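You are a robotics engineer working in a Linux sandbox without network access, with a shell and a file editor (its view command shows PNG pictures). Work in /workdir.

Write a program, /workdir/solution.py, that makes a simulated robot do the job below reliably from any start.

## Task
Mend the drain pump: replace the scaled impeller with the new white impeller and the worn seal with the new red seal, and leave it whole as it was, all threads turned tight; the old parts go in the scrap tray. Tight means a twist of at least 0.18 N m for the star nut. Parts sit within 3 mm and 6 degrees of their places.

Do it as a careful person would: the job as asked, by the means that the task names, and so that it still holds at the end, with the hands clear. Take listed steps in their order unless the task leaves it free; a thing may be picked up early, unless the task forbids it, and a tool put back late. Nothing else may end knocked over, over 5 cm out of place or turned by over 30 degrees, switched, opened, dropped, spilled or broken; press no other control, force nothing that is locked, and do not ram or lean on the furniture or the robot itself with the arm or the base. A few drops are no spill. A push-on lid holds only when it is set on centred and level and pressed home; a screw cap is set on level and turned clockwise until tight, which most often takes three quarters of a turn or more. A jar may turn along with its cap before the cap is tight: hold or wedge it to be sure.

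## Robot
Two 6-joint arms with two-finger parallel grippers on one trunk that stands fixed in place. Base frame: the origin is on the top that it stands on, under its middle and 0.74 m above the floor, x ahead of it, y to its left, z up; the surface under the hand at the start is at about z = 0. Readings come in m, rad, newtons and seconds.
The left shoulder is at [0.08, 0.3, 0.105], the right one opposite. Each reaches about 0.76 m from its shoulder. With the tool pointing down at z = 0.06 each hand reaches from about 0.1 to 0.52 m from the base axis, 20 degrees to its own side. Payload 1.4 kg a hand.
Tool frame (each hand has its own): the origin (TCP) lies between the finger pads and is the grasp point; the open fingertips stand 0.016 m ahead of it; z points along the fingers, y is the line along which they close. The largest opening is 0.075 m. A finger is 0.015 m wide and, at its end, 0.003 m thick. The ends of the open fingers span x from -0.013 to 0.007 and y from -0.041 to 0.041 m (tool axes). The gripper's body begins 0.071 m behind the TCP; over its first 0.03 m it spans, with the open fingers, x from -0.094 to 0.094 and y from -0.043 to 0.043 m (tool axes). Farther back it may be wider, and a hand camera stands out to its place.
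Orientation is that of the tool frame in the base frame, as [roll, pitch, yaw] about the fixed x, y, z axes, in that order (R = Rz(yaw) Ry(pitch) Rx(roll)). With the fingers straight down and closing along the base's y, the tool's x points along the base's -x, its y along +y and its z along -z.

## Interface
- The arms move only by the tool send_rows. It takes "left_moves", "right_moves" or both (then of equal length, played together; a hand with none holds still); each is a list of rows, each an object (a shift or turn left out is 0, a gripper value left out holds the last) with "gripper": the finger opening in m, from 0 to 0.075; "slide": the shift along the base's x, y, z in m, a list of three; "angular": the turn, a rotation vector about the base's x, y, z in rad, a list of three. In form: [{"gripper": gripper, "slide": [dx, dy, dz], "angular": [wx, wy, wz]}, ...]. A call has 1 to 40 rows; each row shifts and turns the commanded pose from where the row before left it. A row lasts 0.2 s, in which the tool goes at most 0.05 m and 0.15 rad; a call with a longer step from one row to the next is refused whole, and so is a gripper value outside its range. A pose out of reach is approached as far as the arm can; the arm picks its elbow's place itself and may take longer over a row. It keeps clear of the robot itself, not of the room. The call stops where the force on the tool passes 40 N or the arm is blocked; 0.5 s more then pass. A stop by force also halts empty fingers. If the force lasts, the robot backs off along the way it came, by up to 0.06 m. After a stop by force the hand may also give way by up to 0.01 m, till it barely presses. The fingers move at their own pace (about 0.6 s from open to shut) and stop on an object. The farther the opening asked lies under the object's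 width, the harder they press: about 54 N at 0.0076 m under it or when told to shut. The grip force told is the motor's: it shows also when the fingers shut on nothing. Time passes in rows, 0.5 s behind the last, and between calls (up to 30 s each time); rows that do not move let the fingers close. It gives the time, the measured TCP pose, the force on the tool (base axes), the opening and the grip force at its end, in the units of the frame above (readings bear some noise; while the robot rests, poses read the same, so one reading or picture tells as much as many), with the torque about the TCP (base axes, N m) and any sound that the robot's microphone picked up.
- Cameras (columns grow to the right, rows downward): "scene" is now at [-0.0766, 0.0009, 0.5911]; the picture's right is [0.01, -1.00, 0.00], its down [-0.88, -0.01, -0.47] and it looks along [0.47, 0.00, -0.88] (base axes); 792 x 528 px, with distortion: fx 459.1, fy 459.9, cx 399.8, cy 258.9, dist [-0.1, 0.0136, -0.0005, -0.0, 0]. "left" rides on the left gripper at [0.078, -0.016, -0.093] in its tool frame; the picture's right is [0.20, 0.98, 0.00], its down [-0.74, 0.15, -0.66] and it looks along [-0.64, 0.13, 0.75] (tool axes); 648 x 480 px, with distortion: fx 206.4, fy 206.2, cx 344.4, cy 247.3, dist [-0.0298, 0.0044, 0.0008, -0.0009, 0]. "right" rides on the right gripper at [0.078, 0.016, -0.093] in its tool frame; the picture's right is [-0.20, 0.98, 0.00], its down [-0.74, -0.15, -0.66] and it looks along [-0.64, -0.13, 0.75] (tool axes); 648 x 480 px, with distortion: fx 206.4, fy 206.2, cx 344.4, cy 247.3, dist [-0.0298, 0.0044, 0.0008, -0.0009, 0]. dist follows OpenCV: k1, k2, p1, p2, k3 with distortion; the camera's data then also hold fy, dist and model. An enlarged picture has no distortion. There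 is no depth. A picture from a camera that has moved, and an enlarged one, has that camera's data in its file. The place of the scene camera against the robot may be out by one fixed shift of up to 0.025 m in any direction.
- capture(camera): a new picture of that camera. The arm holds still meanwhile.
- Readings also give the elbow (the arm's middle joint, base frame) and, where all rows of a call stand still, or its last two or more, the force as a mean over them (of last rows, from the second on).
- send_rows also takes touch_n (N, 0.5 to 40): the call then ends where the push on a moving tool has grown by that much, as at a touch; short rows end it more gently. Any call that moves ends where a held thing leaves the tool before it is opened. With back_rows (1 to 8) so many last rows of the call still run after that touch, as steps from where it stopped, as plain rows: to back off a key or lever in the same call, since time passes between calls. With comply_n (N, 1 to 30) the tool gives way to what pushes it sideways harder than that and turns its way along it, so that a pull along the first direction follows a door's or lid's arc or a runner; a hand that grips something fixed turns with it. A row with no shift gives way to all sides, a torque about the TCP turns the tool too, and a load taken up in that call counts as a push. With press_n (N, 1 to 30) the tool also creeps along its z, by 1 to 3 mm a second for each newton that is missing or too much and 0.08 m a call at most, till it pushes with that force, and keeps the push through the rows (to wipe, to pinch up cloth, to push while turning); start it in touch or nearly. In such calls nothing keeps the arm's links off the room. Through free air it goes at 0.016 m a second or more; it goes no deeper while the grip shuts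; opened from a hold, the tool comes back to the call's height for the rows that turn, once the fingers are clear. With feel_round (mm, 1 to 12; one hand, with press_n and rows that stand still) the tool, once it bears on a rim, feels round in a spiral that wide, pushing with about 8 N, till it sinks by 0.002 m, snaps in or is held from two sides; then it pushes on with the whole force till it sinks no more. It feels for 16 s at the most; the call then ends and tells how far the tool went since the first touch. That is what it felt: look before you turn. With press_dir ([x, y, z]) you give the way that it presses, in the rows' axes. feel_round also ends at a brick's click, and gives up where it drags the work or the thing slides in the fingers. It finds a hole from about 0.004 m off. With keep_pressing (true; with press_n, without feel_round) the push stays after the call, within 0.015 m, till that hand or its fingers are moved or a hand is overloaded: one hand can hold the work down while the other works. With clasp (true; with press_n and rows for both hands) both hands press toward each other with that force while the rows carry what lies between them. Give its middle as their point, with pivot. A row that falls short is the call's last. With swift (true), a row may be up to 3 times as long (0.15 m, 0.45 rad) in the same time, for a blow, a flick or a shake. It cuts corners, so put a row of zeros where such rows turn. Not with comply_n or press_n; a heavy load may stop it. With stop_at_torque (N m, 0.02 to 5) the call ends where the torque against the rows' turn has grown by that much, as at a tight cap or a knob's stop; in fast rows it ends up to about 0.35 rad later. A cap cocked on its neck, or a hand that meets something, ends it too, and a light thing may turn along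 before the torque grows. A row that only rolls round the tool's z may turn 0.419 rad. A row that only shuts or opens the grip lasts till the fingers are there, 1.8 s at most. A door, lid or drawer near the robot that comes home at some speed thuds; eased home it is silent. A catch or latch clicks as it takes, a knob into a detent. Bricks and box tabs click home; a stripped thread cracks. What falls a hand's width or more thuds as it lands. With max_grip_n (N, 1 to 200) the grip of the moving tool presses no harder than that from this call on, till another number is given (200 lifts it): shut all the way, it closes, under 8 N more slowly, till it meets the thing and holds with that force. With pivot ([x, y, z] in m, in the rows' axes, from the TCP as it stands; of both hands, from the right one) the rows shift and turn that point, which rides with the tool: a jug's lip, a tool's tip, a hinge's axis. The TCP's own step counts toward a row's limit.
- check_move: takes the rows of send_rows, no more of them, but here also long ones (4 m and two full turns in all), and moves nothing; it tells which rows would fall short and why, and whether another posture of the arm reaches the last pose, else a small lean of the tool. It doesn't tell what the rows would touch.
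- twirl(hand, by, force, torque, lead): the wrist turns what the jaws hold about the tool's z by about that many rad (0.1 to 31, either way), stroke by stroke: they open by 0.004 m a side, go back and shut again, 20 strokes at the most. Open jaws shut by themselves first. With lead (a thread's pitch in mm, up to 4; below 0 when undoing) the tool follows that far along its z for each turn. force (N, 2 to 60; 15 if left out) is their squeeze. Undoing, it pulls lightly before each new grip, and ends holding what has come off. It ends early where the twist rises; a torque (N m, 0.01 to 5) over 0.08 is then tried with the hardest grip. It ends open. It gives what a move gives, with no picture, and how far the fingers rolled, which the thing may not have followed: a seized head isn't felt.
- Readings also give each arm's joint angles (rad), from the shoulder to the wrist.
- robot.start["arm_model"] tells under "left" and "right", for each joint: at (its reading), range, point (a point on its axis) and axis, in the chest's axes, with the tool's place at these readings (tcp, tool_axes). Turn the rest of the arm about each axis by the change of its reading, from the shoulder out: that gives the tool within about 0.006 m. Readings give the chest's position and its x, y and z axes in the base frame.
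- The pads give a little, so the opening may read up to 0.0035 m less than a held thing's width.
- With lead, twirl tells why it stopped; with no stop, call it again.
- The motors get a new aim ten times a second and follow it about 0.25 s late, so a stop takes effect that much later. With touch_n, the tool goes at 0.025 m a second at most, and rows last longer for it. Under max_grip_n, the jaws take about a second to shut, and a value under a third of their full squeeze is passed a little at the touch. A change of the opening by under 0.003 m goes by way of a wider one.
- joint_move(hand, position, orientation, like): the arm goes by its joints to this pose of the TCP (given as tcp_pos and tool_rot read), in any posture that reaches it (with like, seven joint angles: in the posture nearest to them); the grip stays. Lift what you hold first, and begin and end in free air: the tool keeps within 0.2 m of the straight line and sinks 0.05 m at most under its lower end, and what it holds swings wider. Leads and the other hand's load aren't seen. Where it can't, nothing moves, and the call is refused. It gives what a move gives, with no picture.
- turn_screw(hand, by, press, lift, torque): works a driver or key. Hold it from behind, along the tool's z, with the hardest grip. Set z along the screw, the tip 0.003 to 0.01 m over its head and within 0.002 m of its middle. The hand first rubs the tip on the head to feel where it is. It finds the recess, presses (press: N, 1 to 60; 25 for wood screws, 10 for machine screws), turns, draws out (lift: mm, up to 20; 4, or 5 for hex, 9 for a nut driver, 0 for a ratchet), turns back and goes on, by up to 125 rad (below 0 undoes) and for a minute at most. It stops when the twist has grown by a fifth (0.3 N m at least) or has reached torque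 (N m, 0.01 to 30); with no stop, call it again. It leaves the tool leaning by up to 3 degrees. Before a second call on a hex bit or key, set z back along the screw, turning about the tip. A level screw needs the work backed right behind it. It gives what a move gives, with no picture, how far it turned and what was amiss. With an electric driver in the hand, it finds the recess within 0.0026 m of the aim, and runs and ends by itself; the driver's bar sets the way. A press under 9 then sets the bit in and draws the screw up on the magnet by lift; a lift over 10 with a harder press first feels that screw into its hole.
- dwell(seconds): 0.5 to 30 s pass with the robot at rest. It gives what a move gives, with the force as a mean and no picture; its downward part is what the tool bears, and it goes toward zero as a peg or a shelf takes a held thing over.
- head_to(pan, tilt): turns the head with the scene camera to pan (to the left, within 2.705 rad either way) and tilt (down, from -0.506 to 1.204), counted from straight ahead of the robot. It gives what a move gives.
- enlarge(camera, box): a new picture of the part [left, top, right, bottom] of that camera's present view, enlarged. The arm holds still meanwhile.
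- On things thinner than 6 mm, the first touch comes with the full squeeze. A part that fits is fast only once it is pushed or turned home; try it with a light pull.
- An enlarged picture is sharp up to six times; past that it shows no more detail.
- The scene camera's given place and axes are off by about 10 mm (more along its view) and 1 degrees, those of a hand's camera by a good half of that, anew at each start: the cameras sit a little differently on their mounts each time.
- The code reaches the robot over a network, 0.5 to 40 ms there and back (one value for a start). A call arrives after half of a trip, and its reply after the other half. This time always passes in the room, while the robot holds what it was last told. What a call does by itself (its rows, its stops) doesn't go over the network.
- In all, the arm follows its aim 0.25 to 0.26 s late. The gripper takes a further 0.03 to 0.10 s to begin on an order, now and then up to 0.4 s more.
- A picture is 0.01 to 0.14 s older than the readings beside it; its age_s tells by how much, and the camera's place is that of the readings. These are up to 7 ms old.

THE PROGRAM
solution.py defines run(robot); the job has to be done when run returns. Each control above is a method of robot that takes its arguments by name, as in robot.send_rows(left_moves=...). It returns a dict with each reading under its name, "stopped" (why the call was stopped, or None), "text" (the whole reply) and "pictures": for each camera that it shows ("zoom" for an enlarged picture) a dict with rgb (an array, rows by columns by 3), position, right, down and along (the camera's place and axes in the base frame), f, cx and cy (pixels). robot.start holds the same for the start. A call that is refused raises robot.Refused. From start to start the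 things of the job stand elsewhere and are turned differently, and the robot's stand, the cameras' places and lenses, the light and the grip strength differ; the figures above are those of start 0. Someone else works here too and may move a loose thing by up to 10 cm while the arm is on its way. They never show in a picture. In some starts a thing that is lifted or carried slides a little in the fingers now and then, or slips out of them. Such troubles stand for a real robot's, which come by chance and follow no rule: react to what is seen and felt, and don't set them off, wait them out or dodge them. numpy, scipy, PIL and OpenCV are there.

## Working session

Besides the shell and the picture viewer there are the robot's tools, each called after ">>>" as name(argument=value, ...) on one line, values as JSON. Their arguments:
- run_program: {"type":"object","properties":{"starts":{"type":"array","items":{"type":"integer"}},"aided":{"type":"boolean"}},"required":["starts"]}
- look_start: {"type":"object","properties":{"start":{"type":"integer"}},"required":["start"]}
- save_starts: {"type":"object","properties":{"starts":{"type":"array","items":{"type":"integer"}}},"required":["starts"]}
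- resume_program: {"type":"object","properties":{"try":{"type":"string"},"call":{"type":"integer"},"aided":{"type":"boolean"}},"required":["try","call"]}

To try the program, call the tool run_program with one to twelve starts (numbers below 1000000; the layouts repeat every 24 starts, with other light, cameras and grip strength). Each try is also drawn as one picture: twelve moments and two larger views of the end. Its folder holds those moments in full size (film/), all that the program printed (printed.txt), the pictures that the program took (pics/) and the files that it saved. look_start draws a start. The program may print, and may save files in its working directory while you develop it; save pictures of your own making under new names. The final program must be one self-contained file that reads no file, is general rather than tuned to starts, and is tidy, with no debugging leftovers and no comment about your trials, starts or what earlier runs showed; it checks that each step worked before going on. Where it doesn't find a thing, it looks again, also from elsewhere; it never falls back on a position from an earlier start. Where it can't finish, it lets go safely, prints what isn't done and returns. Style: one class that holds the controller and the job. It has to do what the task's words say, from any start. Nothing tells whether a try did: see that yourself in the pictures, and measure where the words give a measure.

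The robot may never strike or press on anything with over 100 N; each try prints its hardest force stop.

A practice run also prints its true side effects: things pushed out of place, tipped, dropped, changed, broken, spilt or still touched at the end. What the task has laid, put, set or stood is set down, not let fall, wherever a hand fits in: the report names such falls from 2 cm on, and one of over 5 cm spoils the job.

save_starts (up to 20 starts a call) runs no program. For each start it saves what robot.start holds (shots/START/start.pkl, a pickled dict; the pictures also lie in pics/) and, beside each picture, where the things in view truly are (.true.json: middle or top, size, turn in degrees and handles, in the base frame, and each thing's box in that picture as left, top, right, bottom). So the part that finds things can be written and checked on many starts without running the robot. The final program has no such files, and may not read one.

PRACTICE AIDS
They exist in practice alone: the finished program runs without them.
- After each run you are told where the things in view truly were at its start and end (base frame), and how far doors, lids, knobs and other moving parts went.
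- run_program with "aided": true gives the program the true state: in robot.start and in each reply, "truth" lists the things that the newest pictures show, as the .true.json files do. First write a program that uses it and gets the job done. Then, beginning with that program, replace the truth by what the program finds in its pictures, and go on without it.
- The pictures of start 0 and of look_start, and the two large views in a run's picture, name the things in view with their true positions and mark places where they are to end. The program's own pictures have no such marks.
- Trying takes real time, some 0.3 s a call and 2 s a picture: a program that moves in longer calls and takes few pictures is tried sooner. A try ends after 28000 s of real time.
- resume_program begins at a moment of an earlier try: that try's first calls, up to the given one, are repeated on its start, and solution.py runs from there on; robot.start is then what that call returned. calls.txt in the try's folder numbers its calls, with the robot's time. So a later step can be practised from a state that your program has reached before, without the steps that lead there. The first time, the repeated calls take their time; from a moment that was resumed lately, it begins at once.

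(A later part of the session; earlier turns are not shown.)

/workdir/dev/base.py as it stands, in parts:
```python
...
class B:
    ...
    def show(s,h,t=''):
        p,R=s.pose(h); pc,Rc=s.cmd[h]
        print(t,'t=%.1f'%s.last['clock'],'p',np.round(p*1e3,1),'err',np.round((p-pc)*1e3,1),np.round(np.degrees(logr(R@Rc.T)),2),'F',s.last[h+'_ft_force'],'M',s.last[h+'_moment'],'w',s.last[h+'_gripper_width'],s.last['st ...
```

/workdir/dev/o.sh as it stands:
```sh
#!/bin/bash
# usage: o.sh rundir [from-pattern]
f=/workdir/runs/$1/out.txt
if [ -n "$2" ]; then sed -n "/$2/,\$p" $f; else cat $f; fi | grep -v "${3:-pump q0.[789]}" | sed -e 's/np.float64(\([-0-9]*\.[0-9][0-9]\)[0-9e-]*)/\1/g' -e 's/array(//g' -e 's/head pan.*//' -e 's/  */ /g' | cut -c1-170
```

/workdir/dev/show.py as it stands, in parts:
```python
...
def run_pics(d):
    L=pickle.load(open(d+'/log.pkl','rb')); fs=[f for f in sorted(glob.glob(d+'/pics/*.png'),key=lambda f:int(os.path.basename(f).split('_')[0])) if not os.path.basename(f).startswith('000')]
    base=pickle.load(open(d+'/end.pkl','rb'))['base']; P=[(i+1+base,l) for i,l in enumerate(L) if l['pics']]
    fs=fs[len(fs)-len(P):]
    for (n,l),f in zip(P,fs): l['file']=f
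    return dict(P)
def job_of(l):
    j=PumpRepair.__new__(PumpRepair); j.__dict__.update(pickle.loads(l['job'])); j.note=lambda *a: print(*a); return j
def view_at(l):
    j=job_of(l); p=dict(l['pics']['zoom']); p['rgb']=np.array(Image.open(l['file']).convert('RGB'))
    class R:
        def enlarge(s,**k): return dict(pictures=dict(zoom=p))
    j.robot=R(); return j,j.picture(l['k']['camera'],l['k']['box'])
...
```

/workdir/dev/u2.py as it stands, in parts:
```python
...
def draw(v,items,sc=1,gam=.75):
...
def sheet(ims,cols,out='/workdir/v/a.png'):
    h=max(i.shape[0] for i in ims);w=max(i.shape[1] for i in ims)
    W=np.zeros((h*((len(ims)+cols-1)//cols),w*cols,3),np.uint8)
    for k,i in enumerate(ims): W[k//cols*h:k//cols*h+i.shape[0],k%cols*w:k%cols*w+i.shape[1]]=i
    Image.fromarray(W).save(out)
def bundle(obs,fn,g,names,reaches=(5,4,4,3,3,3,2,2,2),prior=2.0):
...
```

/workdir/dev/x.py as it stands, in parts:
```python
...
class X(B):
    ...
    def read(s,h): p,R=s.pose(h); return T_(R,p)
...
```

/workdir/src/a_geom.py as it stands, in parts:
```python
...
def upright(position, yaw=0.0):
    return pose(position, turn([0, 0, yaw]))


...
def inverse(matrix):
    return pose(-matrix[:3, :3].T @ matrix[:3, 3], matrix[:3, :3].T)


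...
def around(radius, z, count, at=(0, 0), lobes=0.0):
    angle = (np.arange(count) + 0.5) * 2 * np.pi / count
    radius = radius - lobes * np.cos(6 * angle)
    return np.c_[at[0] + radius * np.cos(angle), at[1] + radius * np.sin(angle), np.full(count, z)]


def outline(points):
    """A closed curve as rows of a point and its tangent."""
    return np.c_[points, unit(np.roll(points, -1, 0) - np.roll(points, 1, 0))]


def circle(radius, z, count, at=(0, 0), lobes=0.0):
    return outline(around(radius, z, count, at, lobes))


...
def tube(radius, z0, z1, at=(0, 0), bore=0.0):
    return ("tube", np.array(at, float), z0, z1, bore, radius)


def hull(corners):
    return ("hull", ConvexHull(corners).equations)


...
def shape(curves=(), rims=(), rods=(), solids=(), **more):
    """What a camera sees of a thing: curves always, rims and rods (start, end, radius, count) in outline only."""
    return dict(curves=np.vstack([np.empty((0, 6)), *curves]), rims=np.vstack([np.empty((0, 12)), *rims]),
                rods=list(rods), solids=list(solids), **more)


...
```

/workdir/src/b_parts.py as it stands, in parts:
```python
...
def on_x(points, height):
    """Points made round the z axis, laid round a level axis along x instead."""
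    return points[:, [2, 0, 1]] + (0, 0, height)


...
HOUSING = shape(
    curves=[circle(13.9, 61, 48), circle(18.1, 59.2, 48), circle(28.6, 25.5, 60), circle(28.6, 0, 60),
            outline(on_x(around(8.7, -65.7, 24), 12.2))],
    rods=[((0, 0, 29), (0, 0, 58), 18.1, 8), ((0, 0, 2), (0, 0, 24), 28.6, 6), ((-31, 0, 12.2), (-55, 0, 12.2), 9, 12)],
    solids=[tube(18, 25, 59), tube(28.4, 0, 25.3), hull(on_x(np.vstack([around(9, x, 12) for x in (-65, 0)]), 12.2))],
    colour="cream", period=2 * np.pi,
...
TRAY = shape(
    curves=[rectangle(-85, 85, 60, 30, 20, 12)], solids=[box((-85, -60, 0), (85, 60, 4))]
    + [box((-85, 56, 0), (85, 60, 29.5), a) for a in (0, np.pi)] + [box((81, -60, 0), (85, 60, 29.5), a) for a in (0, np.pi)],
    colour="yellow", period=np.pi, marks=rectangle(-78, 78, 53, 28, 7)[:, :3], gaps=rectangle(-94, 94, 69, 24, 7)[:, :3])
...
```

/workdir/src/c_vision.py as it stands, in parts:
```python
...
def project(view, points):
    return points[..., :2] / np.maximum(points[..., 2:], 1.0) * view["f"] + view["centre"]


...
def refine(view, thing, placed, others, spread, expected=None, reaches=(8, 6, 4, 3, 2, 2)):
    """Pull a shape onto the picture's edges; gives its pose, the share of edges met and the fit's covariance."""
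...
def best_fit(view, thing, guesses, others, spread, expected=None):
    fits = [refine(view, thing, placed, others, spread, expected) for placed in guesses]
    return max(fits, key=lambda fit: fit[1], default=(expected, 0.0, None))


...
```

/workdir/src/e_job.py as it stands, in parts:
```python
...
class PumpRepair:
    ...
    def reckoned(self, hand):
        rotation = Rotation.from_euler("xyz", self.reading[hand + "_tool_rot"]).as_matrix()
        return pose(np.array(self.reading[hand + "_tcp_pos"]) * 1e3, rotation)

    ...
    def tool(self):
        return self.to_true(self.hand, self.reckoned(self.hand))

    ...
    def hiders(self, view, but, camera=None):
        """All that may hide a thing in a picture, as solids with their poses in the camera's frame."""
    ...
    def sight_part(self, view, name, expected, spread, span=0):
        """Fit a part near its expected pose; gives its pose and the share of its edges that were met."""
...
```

View /workdir/v/a.png

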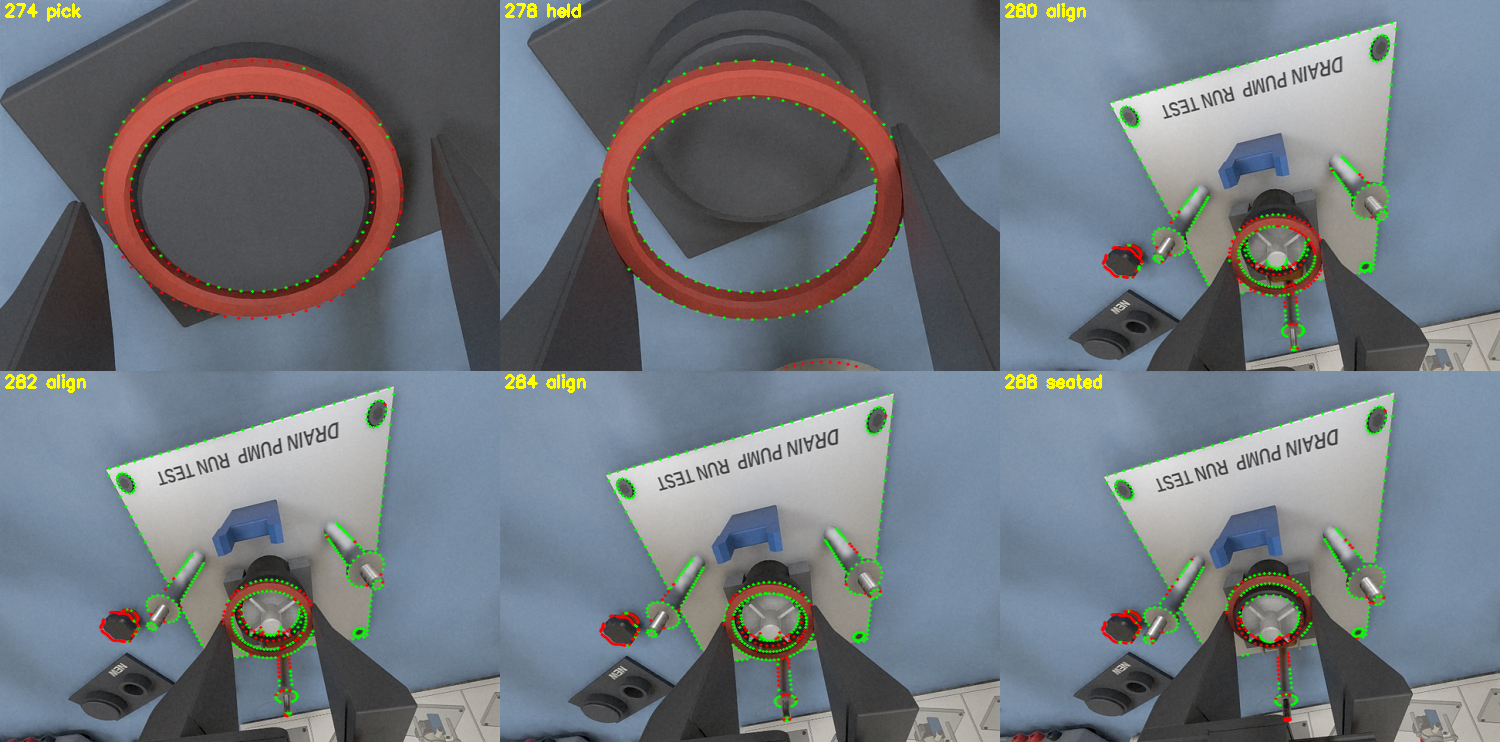

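>>> resume_program(try="012_start1", call=382, aided=true)

```text
start 1: the program ran to its end; ended at 816 s after 116 calls; force stops 0; side effects: dp nut0 is still touched; picture: runs/013_start1/film.png
truly, at the start (base frame, m): white impeller middle [0.279, -0.328, 0.027], turned 86.0 degrees; red seal middle [0.188, -0.499, 0.021], turned -57.0 degrees; pump housing middle [0.167, -0.15, 0.091], turned -90.0 degrees; clamp ring middle [0.2, -0.15, 0.097], turned -90.0 degrees; star nut middle [0.243, -0.15, 0.105], turned -90.0 degrees; star nut middle [0.156, -0.1, 0.105], turned -90.0 degrees; star nut middle [0.156, -0.2, 0.105], turned -90.0 degrees; scrap top [0.236, 0.103, 0.004], turned -79.0 degrees; spares block middle [0.17, -0.472, 0.011], turned -57.0 degrees; pump leaflet middle [0.45, -0.07, 0.133], turned -94.0 degrees; scrap tray middle [0.236, 0.103, 0.015], turned -79.0 degrees; bench meter middle [0.49, -0.61, 0.045], turned -90.0 degrees; second bench meter range knob middle [0.363, -0.671, 0.05], turned to 0.0 degrees (shut 0.0, open 180.0)
truly, at the end (base frame, m): red seal middle [0.185, -0.151, 0.058], turned 1.0 degrees; pump housing middle [0.167, -0.15, 0.091], turned -90.0 degrees; clamp ring middle [0.2, -0.149, 0.097], turned -90.0 degrees; star nut middle [0.243, -0.15, 0.105], turned -38.0 degrees; star nut middle [0.142, -0.002, 0.013], turned -92.0 degrees; star nut middle [0.276, -0.47, 0.013], turned -175.0 degrees; scaled impeller middle [0.242, 0.068, 0.031], turned -76.0 degrees; worn seal middle [0.233, 0.134, 0.007], turned -115.0 degrees; scrap top [0.236, 0.103, 0.004], turned -79.0 degrees; pump leaflet middle [0.45, -0.07, 0.133], turned -94.0 degrees; scrap tray middle [0.236, 0.103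, 0.015], turned -79.0 degrees
truly, parts that move: second bench meter range knob turns from 0 (shut) to 180 (open) degrees: 0 at the start, 0 to 0 on the way, 0 at the end
```

```bash
cd /workdir; dev/o.sh 013_start1 | cut -c1-150
```

```text
385/727 cmd 0.35 read 0.350 [0.15, 0.38, 0.11] [1.8, -2.9, 0.4] w 25.1 
386/727 cmd 0.30 read 0.306 [0.12, 0.14, 0.02] [-1.3, -1.8, -0.1] w 25.1 
387/728 cmd 0.25 read 0.258 [-0.01, -0.27, 0.02] [-1.9, -1.7, -0.1] w 25.1 
388/729 cmd 0.20 read 0.205 [0.08, 0.01, 0.06] [-2.0, -1.8, 0.1] w 25.1 
389/730 cmd 0.15 read 0.160 [0.03, 0.1, 0.07] [0.9, 0.1, 1.6] w 25.1 
390/730 cmd 0.10 read 0.113 [0.22, 0.29, 0.14] [1.0, -2.2, -0.3] w 25.1 
391/731 cmd 0.05 read 0.059 [-0.05, -0.04, 0.18] [0.0, -1.7, 0.5] w 25.1 
392/732 cmd 0.00 read 0.020 [0.21, 0.24, 0.14] [0.4, -1.9, -0.2] w 25.1 
393/733 cmd -0.05 read -0.030 [-0.18, -0.04, 0.28] [1.0, 0.7, 1.0] w 25.1 
394/733 cmd -0.10 read -0.074 [0.11, 0.14, 0.21] [3.1, -0.4, 2.6] w 25.1 
395/734 cmd -0.15 read -0.128 [-0.02, 0.07, 0.2] [1.7, -0.4, 1.8] w 25.1 
396/735 cmd -0.20 read -0.188 [0.01, 0.05, 0.19] [2.7, -2.8, -0.2] w 25.1 
397/736 cmd -0.25 read -0.231 [-0.05, -0.01, 0.09] [0.3, -1.0, 1.5] w 24.7 
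398/736 cmd -0.30 read -0.273 [0.15, -0.03, 0.13] [1.7, -2.7, 2.1] w 24.7 
399/737 cmd -0.35 read -0.317 [0.13, 0.13, 0.37] [2.5, -0.9, 1.7] w 24.7 
400/737 []
402/740 []
404/742 cmd 0.65 read 0.662 [-0.03, 0.02, 0.17] [0.9, -0.5, 1.9] w 24.7 
405/743 cmd 0.60 read 0.624 [0.05, 0.23, 0.21] [2.0, -1.2, -0.1] w 24.7 
406/743 cmd 0.55 read 0.579 [0.09, 0.34, 0.33] [3.1, 0.3, 1.4] w 24.7 
407/744 cmd 0.50 read 0.536 [0.07, 0.19, 0.29] [0.8, -1.2, -0.2] w 25.1 
408/745 cmd 0.45 read 0.491 [0.06, 0.14, 0.3] [2.2, -1.4, -1.2] w 25.1 
409/746 cmd 0.40 read 0.443 [0.06, 0.23, 0.29] [3.1, 0.4, 0.0] w 25.1 
410/746 cmd 0.35 read 0.390 [-0.16, -0.17, 0.26] [0.5, 0.9, -0.9] w 25.1 
411/747 cmd 0.30 read 0.333 [0.05, 0.11, 0.28] [1.0, -1.5, 0.8] w 25.5 
412/748 cmd 0.25 read 0.282 [-0.01, 0.07, 0.27] [1.2, -0.8, 0.0] w 25.5 
413/748 cmd 0.20 read 0.227 [-0.05, -0.02, 0.29] [-0.7, 0.8, 0.8] w 25.5 
414/749 cmd 0.15 read 0.177 [0.01, 0.04, 0.28] [0.3, -1.7, 1.1] w 25.5 
415/750 cmd 0.10 read 0.123 [0.06, 0.07, 0.23] [0.0, -1.3, 0.3] w 25.1 
416/750 cmd 0.05 read 0.073 [0.03, 0.05, 0.16] [0.9, -1.6, -0.1] w 25.1 
417/751 cmd -0.00 read 0.016 [0.07, 0.03, 0.21] [0.5, -3.0, -0.2] w 24.7 
418/752 cmd -0.05 read -0.022 [0.16, 0.08, 0.35] [1.4, -2.2, 0.1] w 24.7 
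419/753 cmd -0.10 read -0.061 [0.26, 0.16, 0.26] [2.5, -2.2, -0.1] w 24.7 
420/754 cmd -0.15 read -0.099 [0.08, 0.16, 0.56] [2.6, 0.8, 1.8] w 25.1 
421/754 []
423/757 []
425/758 cmd 0.84 read 0.858 [0.07, 0.4, 0.18] [1.7, -0.6, 2.6] w 24.7 
426/759 cmd 0.79 read 0.840 [0.05, 0.4, 0.35] [2.8, -1.5, 0.1] w 24.7 
427/760 cmd 0.74 read 0.801 [0.09, 0.62, 0.36] [4.0, -2.2, 0.2] w 25.1 
428/761 cmd 0.69 read 0.760 [0.03, 0.61, 0.46] [3.5, -1.3, 0.1] w 25.1 
429/761 cmd 0.64 read 0.717 [0.01, 0.6, 0.49] [3.3, -0.6, 0.0] w 25.1 
430/762 cmd 0.59 read 0.671 [0.12, 0.51, 0.57] [2.2, -0.2, 0.6] w 25.1 
431/762 []
433/765 []
435/767 cmd 1.59 read 1.605 [-0.23, 0.32, 0.18] [1.2, -0.2, 1.0] w 25.1 
436/767 cmd 1.54 read 1.586 [-0.08, 0.15, 0.47] [1.3, -1.3, -0.6] w 25.1 
437/768 cmd 1.49 read 1.532 [0.04, 0.06, 0.44] [1.4, -2.0, -0.8] w 25.1 
438/769 cmd 1.44 read 1.487 [-0.17, 0.22, 0.4] [1.3, 0.3, 1.8] w 25.1 
439/770 cmd 1.39 read 1.449 [-0.08, 0.25, 0.5] [3.2, -1.6, -0.3] w 24.7 
440/770 cmd 1.34 read 1.386 [-0.1, 0.1, 0.4] [1.7, -1.3, 0.2] w 24.7 
441/771 cmd 1.29 read 1.331 [-0.06, 0.06, 0.45] [0.8, -1.1, 0.5] w 24.3 
442/772 cmd 1.24 read 1.297 [-0.04, 0.17, 0.58] [0.8, -0.8, -0.2] w 24.3 
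443/773 cmd 1.19 read 1.257 [-0.11, 0.15, 0.47] [1.0, -1.3, -0.2] w 24.3 
444/773 cmd 1.14 read 1.216 [-0.06, 0.34, 0.55] [0.9, -0.8, 0.8] w 24.3 
445/774 cmd 1.09 read 1.171 [-0.06, 0.29, 0.62] [2.0, -0.5, -0.1] w 24.3 
446/775 cmd 1.04 read 1.126 [-0.13, 0.43, 0.59] [2.3, -0.2, 0.5] w 24.7 
447/776 cmd 0.99 read 1.084 [-0.09, 0.2, 0.69] [1.4, -0.2, -0.1] w 24.7 
448/776 cmd 0.94 read 1.036 [-0.04, 0.37, 0.7] [2.2, -0.9, -0.5] w 24.7 
449/777 cmd 0.89 read 0.992 [0.01, -0.01, 0.79] [0.4, -1.2, -0.1] w 24.7 
450/778 cmd 0.84 read 0.937 [-0.06, -0.06, 0.86] [0.7, -0.7, 1.6] w 24.7 
451/778 []
453/781 []
455/782 cmd 1.84 read 1.854 [0.21, -0.14, 0.31] [-0.7, -0.6, 0.0] w 25.1 
456/783 cmd 1.79 read 1.837 [0.22, -0.18, 0.57] [0.1, -2.1, 0.4] w 25.1 
457/784 cmd 1.74 read 1.787 [-0.12, 0.09, 0.65] [0.8, 2.0, 1.0] w 25.1 
458/785 cmd 1.69 read 1.728 [-0.22, 0.15, 0.3] [-0.1, -0.7, -0.1] w 25.1 
459/786 cmd 1.64 read 1.686 [0.27, -0.05, 0.67] [-0.2, -3.3, 0.1] w 25.1 
460/786 cmd 1.59 read 1.628 [0.06, 0.02, 0.43] [0.3, -0.7, 0.1] w 24.7 
461/787 cmd 1.54 read 1.571 [-0.07, -0.02, 0.36] [0.5, -0.1, 0.1] w 24.7 
462/788 cmd 1.49 read 1.530 [0.01, 0.06, 0.42] [0.2, -0.9, 0.1] w 24.3 
463/788 cmd 1.44 read 1.488 [-0.19, 0.37, 0.51] [1.1, 0.1, 1.9] w 24.3 
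464/789 cmd 1.39 read 1.453 [-0.05, 0.17, 0.59] [0.6, -0.5, 0.1] w 24.3 
465/790 cmd 1.34 read 1.407 [-0.04, 0.22, 0.72] [1.9, -0.6, -0.1] w 24.3 
466/791 cmd 1.29 read 1.365 [-0.04, 0.21, 0.8] [1.7, -0.2, 0.4] w 24.7 
467/791 cmd 1.24 read 1.314 [-0.13, 0.26, 0.66] [1.3, 1.1, -0.1] w 24.7 
468/792 cmd 1.19 read 1.216 [-0.04, -0.12, 0.4] [-3.1, 0.0, -0.3] w 24.7 
469/793 cmd 1.14 read 1.159 [0.0, 0.0, 0.41] [-0.8, -0.3, 1.0] w 24.3 
470/794 cmd 1.09 read 1.097 [-0.05, 0.19, 0.35] [2.5, -0.8, 0.2] w 23.9 
471/794 cmd 1.04 read 1.051 [-0.06, 0.07, 0.38] [0.5, -0.2, 0.1] w 23.9 
472/795 cmd 0.99 read 1.003 [-0.08, 0.22, 0.41] [0.8, 2.0, 2.1] w 23.9 
473/796 cmd 0.94 read 0.921 [0.11, 0.12, 0.11] [-0.1, 4.2, 4.9] w 21.7 
474/797 short stopped in row 1 (right hand): the held thing left the tool; the commanded pose is now the measured one stopped in row 1 (right hand): t
474/797 cmd 0.89 read 0.832 [0.06, 0.01, 0.01] [1.1, 0.4, -0.6] w 0.0 stopped in row 1 (right hand): the held thing left the tool;
475/798 cmd 0.84 read 0.804 [-0.06, 0.02, 0.0] [0.5, 6.3, 1.2] w 0.0 
476/799 cmd 0.79 read 0.750 [-0.1, 0.03, 0.04] [-0.3, 5.2, 0.3] w 0.0 
477/800 cmd 0.74 read 0.695 [-0.07, -0.04, 0.03] [-1.2, 5.3, -2.5] w 0.0 
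478/800 cmd 0.69 read 0.647 [-0.01, -0.03, 0.0] [-1.2, 4.0, -1.4] w 0.0 
479/801 cmd 0.64 read 0.599 [-0.02, 0.04, 0.02] [1.8, 4.7, -4.0] w 0.0 
480/802 cmd 0.59 read 0.556 [-0.03, 0.01, 0.03] [-1.0, 4.1, -0.7] w 0.0 
481/802 cmd 0.54 read 0.498 [-0.05, -0.02, 0.0] [-1.8, 4.3, -1.0] w 0.0 
482/803 cmd 0.49 read 0.446 [-0.06, -0.05, 0.0] [-1.6, 3.5, -0.8] w 0.0 
483/804 cmd 0.44 read 0.398 [-0.08, -0.02, 0.03] [-0.4, 5.9, 0.9] w 0.0 
484/804 cmd 0.39 read 0.352 [-0.09, -0.01, 0.03] [0.3, 4.5, -0.7] w 0.0 
485/805 cmd 0.34 read 0.300 [-0.03, 0.01, 0.04] [0.0, 5.4, -1.7] w 0.0 
486/806 cmd 0.29 read 0.258 [-0.06, 0.04, 0.01] [-0.3, 4.7, 0.0] w 0.0 
487/807 cmd 0.24 read 0.201 [0.01, 0.05, 0.0] [-0.1, 4.3, -2.8] w 0.0 
488/807 cmd 0.19 read 0.150 [-0.04, 0.06, 0.03] [2.3, 5.1, -0.2] w 0.0 
489/808 cmd 0.14 read 0.101 [-0.04, -0.01, 0.01] [-0.2, 5.0, -1.5] w 0.0 
490/809 cmd 0.09 read 0.062 [0.0, 0.01, 0.03] [1.1, 4.8, -0.2] w 0.0 
491/810 cmd 0.04 read 0.010 [0.02, 0.02, 0.0] [0.7, 4.1, -0.9] w 0.0 
492/810 cmd -0.01 read -0.042 [-0.08, -0.01, 0.01] [-0.2, 4.9, -2.4] w 0.0 
493/811 cmd -0.06 read -0.088 [-0.06, -0.01, 0.02] [-0.1, 5.8, -0.7] w 0.0 
494/812 cmd -0.11 read -0.140 [-0.02, 0.0, 0.02] [-0.6, 5.2, -1.4] w 0.0 
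495/812 []
497/815 []
498/816 END real 150
```

```bash
cd /workdir; python3 - <<'E'
import pickle
L=pickle.load(open('/workdir/runs/013_start1/log.pkl','rb'))
for i,l in enumerate(L):
    if l['name']=='capture':
        print(i+383,[{k:v for k,v in t.items() if 'box' not in k} for t in l['truth'] if 'nut' in t['name']][:1])
ks=set()
for l in L: ks|=set(l['r'].keys())
print([k for k in ks if not k.startswith(('left','right'))])
E
```

```text
400 [{'name': 'star nut', 'centre': [0.243, -0.15, 0.105], 'size': [0.026, 0.026, 0.026], 'yaw': 7.0, 'tilt': 0, 'foot_top_z': [0.092, 0.118]}]
402 [{'name': 'star nut', 'centre': [0.243, -0.15, 0.105], 'size': [0.026, 0.026, 0.026], 'yaw': 7.0, 'tilt': 0, 'foot_top_z': [0.092, 0.118]}]
421 [{'name': 'star nut', 'centre': [0.243, -0.15, 0.105], 'size': [0.026, 0.026, 0.026], 'yaw': -6.0, 'tilt': 0, 'foot_top_z': [0.092, 0.118]}]
423 [{'name': 'star nut', 'centre': [0.243, -0.15, 0.105], 'size': [0.026, 0.026, 0.026], 'yaw': -6.0, 'tilt': 0, 'foot_top_z': [0.092, 0.118]}]
431 [{'name': 'star nut', 'centre': [0.243, -0.15, 0.105], 'size': [0.026, 0.026, 0.026], 'yaw': -17.0, 'tilt': 0, 'foot_top_z': [0.092, 0.118]}]
433 [{'name': 'star nut', 'centre': [0.243, -0.15, 0.105], 'size': [0.026, 0.026, 0.026], 'yaw': -17.0, 'tilt': 0, 'foot_top_z': [0.092, 0.118]}]
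451 [{'name': 'star nut', 'centre': [0.243, -0.15, 0.105], 'size': [0.026, 0.026, 0.026], 'yaw': -35.0, 'tilt': 0, 'foot_top_z': [0.092, 0.118]}]
453 [{'name': 'star nut', 'centre': [0.243, -0.15, 0.105], 'size': [0.026, 0.026, 0.026], 'yaw': -35.0, 'tilt': 0, 'foot_top_z': [0.092, 0.118]}]
495 [{'name': 'star nut', 'centre': [0.243, -0.15, 0.105], 'size': [0.026, 0.026, 0.026], 'yaw': -38.0, 'tilt': 0, 'foot_top_z': [0.092, 0.118]}]
497 [{'name': 'star nut', 'centre': [0.243, -0.15, 0.105], 'size': [0.026, 0.026, 0.026], 'yaw': -38.0, 'tilt': 0, 'foot_top_z': [0.092, 0.118]}]
['taken', 'stopped in row 1 (right hand)', 'head pan, tilt', 'chest axes', 'stopped', 'chest position', 'text', 'clock']
```

```bash
cd /workdir; cat > /tmp/a.py <<'E'
import sys; sys.argv=['x','012_start1']; __name__='x'
exec(open('/workdir/dev/show.py').read())
import collections
for r in ('012_start0','012_start1','012_start20'):
    P=run_pics('/workdir/runs/'+r); D=collections.defaultdict(list)
    for n,l in P.items():
        j=job_of(l)
        if j.hand: D[l['tag']].append(j.reckoned(j.hand)[2,3]-j.command[j.hand][2,3])
    print(r,{k:(round(min(v),1),round(max(v),1)) for k,v in D.items() if k in('align','pick','spot','park','pump','held','seated')})
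obs=[]
for r,ns in (('012_start20',(192,201,300,302,305)),('012_start0',(189,192,198,297,299,303,305,315)),('012_start1',(187,190,196,284,286,290,292,300))):
    P=run_pics('/workdir/runs/'+r)
    for n in ns:
        j,v=view_at(P[n]); T=j.tool()@j.grasp if j.held else j.where['housing']; O=j.hiders(v,'housing'); M=inverse(v['camera'])@T
        M=refine(v,HOUSING,M,O,[5,5,5,.03,.03,.1])[0]
        M,q,_=best_fit(v,HOUSING,[M@upright((0,0,0),a) for a in np.arange(-.5,.5,.04)],O,[5,5,5,.03,.03,.1])
        obs.append(dict(v=v,M=M,others=O,sig=[5,5,5,.03,.03,.1]))
def fn(g):
    z=g['z']
    return shape(curves=[circle(g['r1'],61,48),circle(g['r2'],g['z2'],48),circle(g['r3'],g['z3'],60),circle(g['r3'],g['z0'],60)],
      rims=[], rods=[((0,0,29),(0,0,58),g['r2'],8),((0,0,2),(0,0,24),g['r3'],6),((-31,0,z),(-55,0,z),g['ro'],16),((g['xf']-1,0,z),(g['xe']+1,0,z),g['rf'],6)],
      solids=[tube(17.8,25,59),tube(28.2,0.5,25.1),hull(on_x(np.vstack([around(7.5,x,12) for x in (-64,0)]),z))])|{}
def fn2(g):
    s=fn(g); s['curves']=np.vstack([s['curves'],outline(on_x(around(g['rf'],g['xe'],24),g['z'])),outline(on_x(around(g['rf'],g['xf'],24),g['z']))]); return s
g=dict(z=12.2,r1=13.9,r2=18.1,z2=59.2,r3=28.6,z3=25.5,z0=0,ro=8.3,rf=9.3,xf=-58,xe=-65.7)
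g=bundle(obs,fn2,g,['z','r1','r2','z2','z3','z0','ro','rf','xf','xe'],reaches=(8,6,5,4,4,3,3,3,2,2,2))
sheet([draw(obs[k]['v'],[(fn2(g),obs[k]['M'],obs[k]['others'])],600/obs[k]['v']['rgb'].shape[1]) for k in (1,4,5,8,13,17)],3)
E
python3 /tmp/a.py
```

```text
012_start0 {'pump': (np.float64(-0.5), np.float64(4.1)), 'held': (np.float64(-5.9), np.float64(1.8)), 'park': (np.float64(2.5), np.float64(6.4)), 'spot': (np.float64(0.7), np.float64(4.0)), 'pick': (np.float64(2.0), np.float64(4.8)), 'align': (np.float64(-1.5), np.float64(4.6)), 'seated': (np.float64(3.9), np.float64(7.0))}
012_start1 {'pump': (np.float64(-0.5), np.float64(4.1)), 'held': (np.float64(-3.8), np.float64(0.6)), 'park': (np.float64(0.4), np.float64(2.8)), 'spot': (np.float64(-1.0), np.float64(4.7)), 'pick': (np.float64(2.2), np.float64(4.8)), 'align': (np.float64(-0.9), np.float64(4.6)), 'seated': (np.float64(3.9), np.float64(9.4))}
012_start20 {'pump': (np.float64(-1.1), np.float64(2.1)), 'held': (np.float64(-4.2), np.float64(0.3)), 'park': (np.float64(-1.0), np.float64(0.9)), 'spot': (np.float64(-3.4), np.float64(2.7)), 'pick': (np.float64(-3.3), np.float64(3.3)), 'align': (np.float64(-3.8), np.float64(1.4)), 'seated': (np.float64(3.8), np.float64(12.2))}
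z=11.81, r1=13.96, r2=18.08, z2=59.16, z3=25.43, z0=-0.00, ro=9.07, rf=9.43, xf=-58.62, xe=-65.73
q [0.85 0.91 0.9  0.9  0.89 0.84 0.89 0.86 0.87 0.9  0.88 0.88 0.84 0.86 0.9  0.92 0.85 0.85 0.86 0.87 0.78]
```

View /workdir/v/a.png

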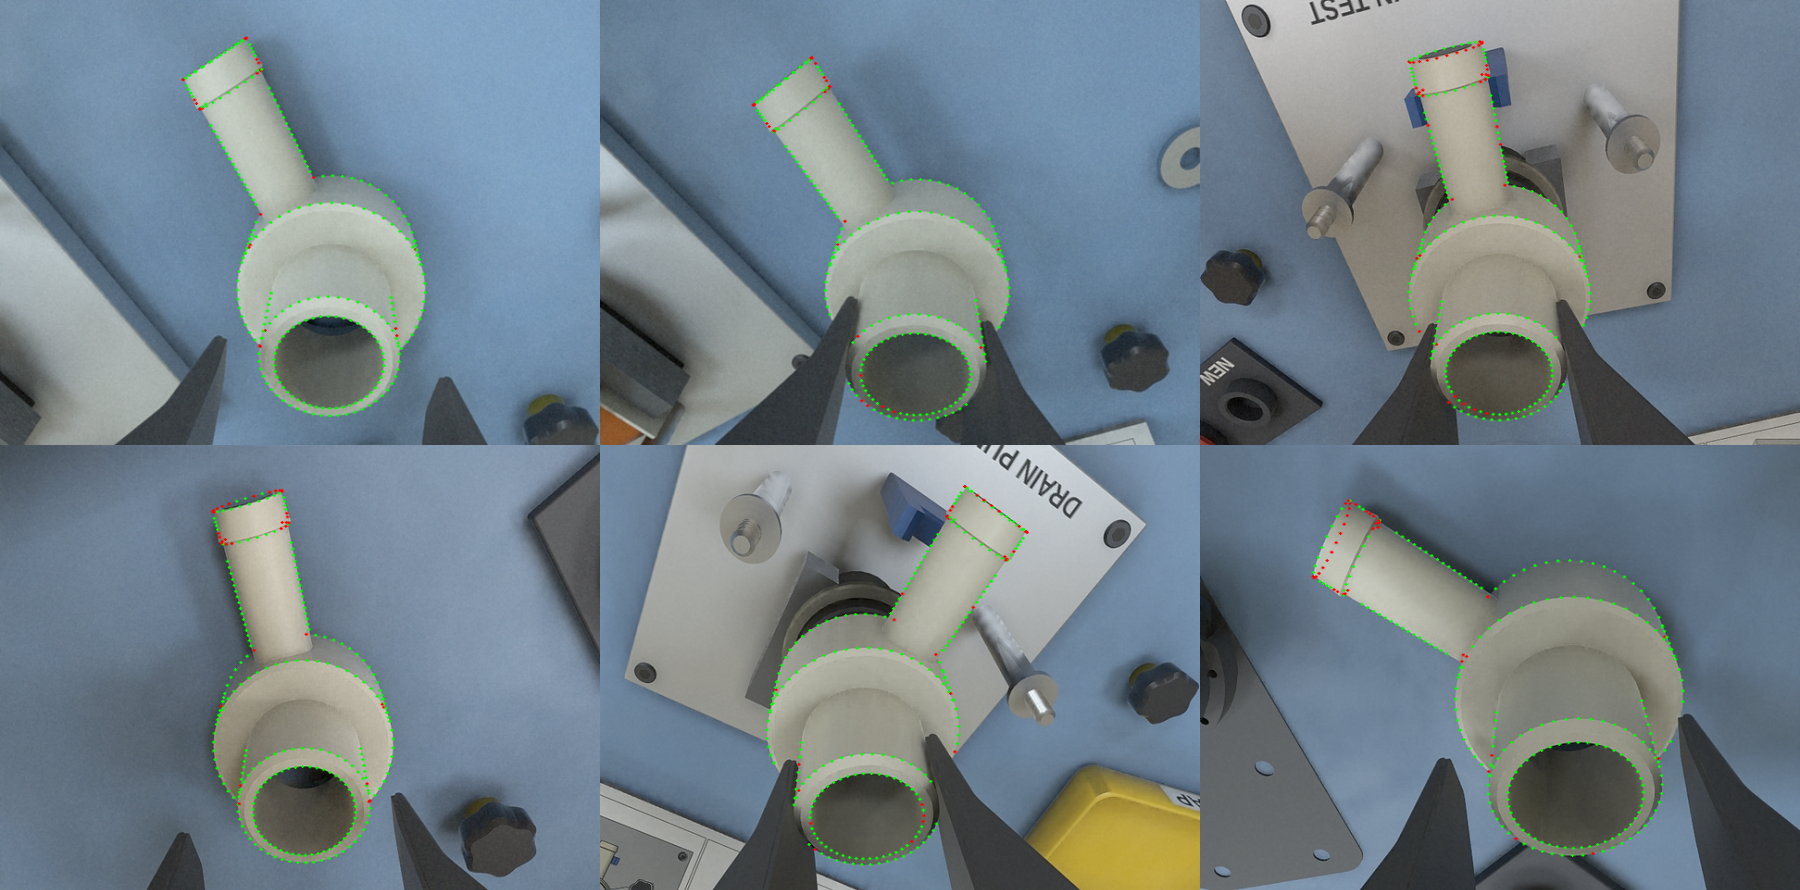

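```bash
cd /workdir; cat > /tmp/a.py <<'E'
import sys; sys.argv=['x','012_start1']; __name__='x'
exec(open('/workdir/dev/show.py').read())
ims=[]
for r,ns in (('012_start20',(213,231)),('012_start0',(219,237)),('012_start1',(208,226))):
    P=run_pics('/workdir/runs/'+r); L=pickle.load(open('/workdir/runs/'+r+'/log.pkl','rb'))
    for n in ns:
        j,v=view_at(P[n]); T,q=j.sight_part(v,'scrap tray',j.where['scrap tray'],(15,5,.02),12); M=inverse(v['camera'])@T
        print(r,n,q,T[:3,3],[np.round(np.array(L[k]['r'][j.hand+'_tcp_pos'])*1e3,1) for k in range(n,n+3)])
        im=draw(v,[(TRAY,M,j.hiders(v,'scrap tray'))],2); c=(project(v,M[:3,3])*2).astype(int).clip((300,220),(996,740)); ims.append(im[c[1]-220:c[1]+220,c[0]-300:c[0]+300])
sheet(ims,3)
E
python3 /tmp/a.py; grep -h -A12 '"scrap tray"' shots/0/pics/*scene*.true.json | tr -d ' \n' | cut -c1-300
```

```text
012_start20 213 1.0 [137.11 504.72  -2.9 ] [array([129.4, 511. ,  44.4]), array([128.1, 511.9,  23.2]), array([128.4, 511.9,  22.7])]
012_start20 231 0.9855072463768116 [132.8  506.29  -2.73] [array([153.4, 458.4,  95.3]), array([153.6, 458. ,  71.6]), array([153.9, 458.3,  66.1])]
012_start0 219 0.96 [263.73 331.29  -2.53] [array([271.9, 354.4,  38.9]), array([272.1, 354.5,  20.2]), array([272.2, 353.6,  19.5])]
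012_start0 237 1.0 [262.22 335.18  -2.14] [array([245.8, 299.8,  92. ]), array([244.7, 300.3,  66.7]), array([244.2, 300.8,  63.3])]
012_start1 208 1.0 [236.8  107.16  -1.73] [array([233.2, 137.4,  46.3]), array([232.4, 136.8,  23.6]), array([233.1, 137.1,  22.4])]
012_start1 226 1.0 [237.2  108.47  -4.75] [array([244.9,  70.4,  98.1]), array([244.4,  69.9,  73. ]), array([243.7,  69.2,  67.3])]
{"time_s":0.0,"things":[{"name":"whiteimpeller","centre":[0.254,-0.384,0.027],"size":[0.038,0.038,0.054],"yaw":33.0,"tilt":0,"foot_top_z":[0.0,0.054],"box":[674,246,705,275]},{"name":"redseal","centre":[0.315,-0.257,0.021],"size":[0.057,0.057,0.005],"yaw":-66.0,"tilt":0,"foot_top_z":[0.018,0.023],"b
```

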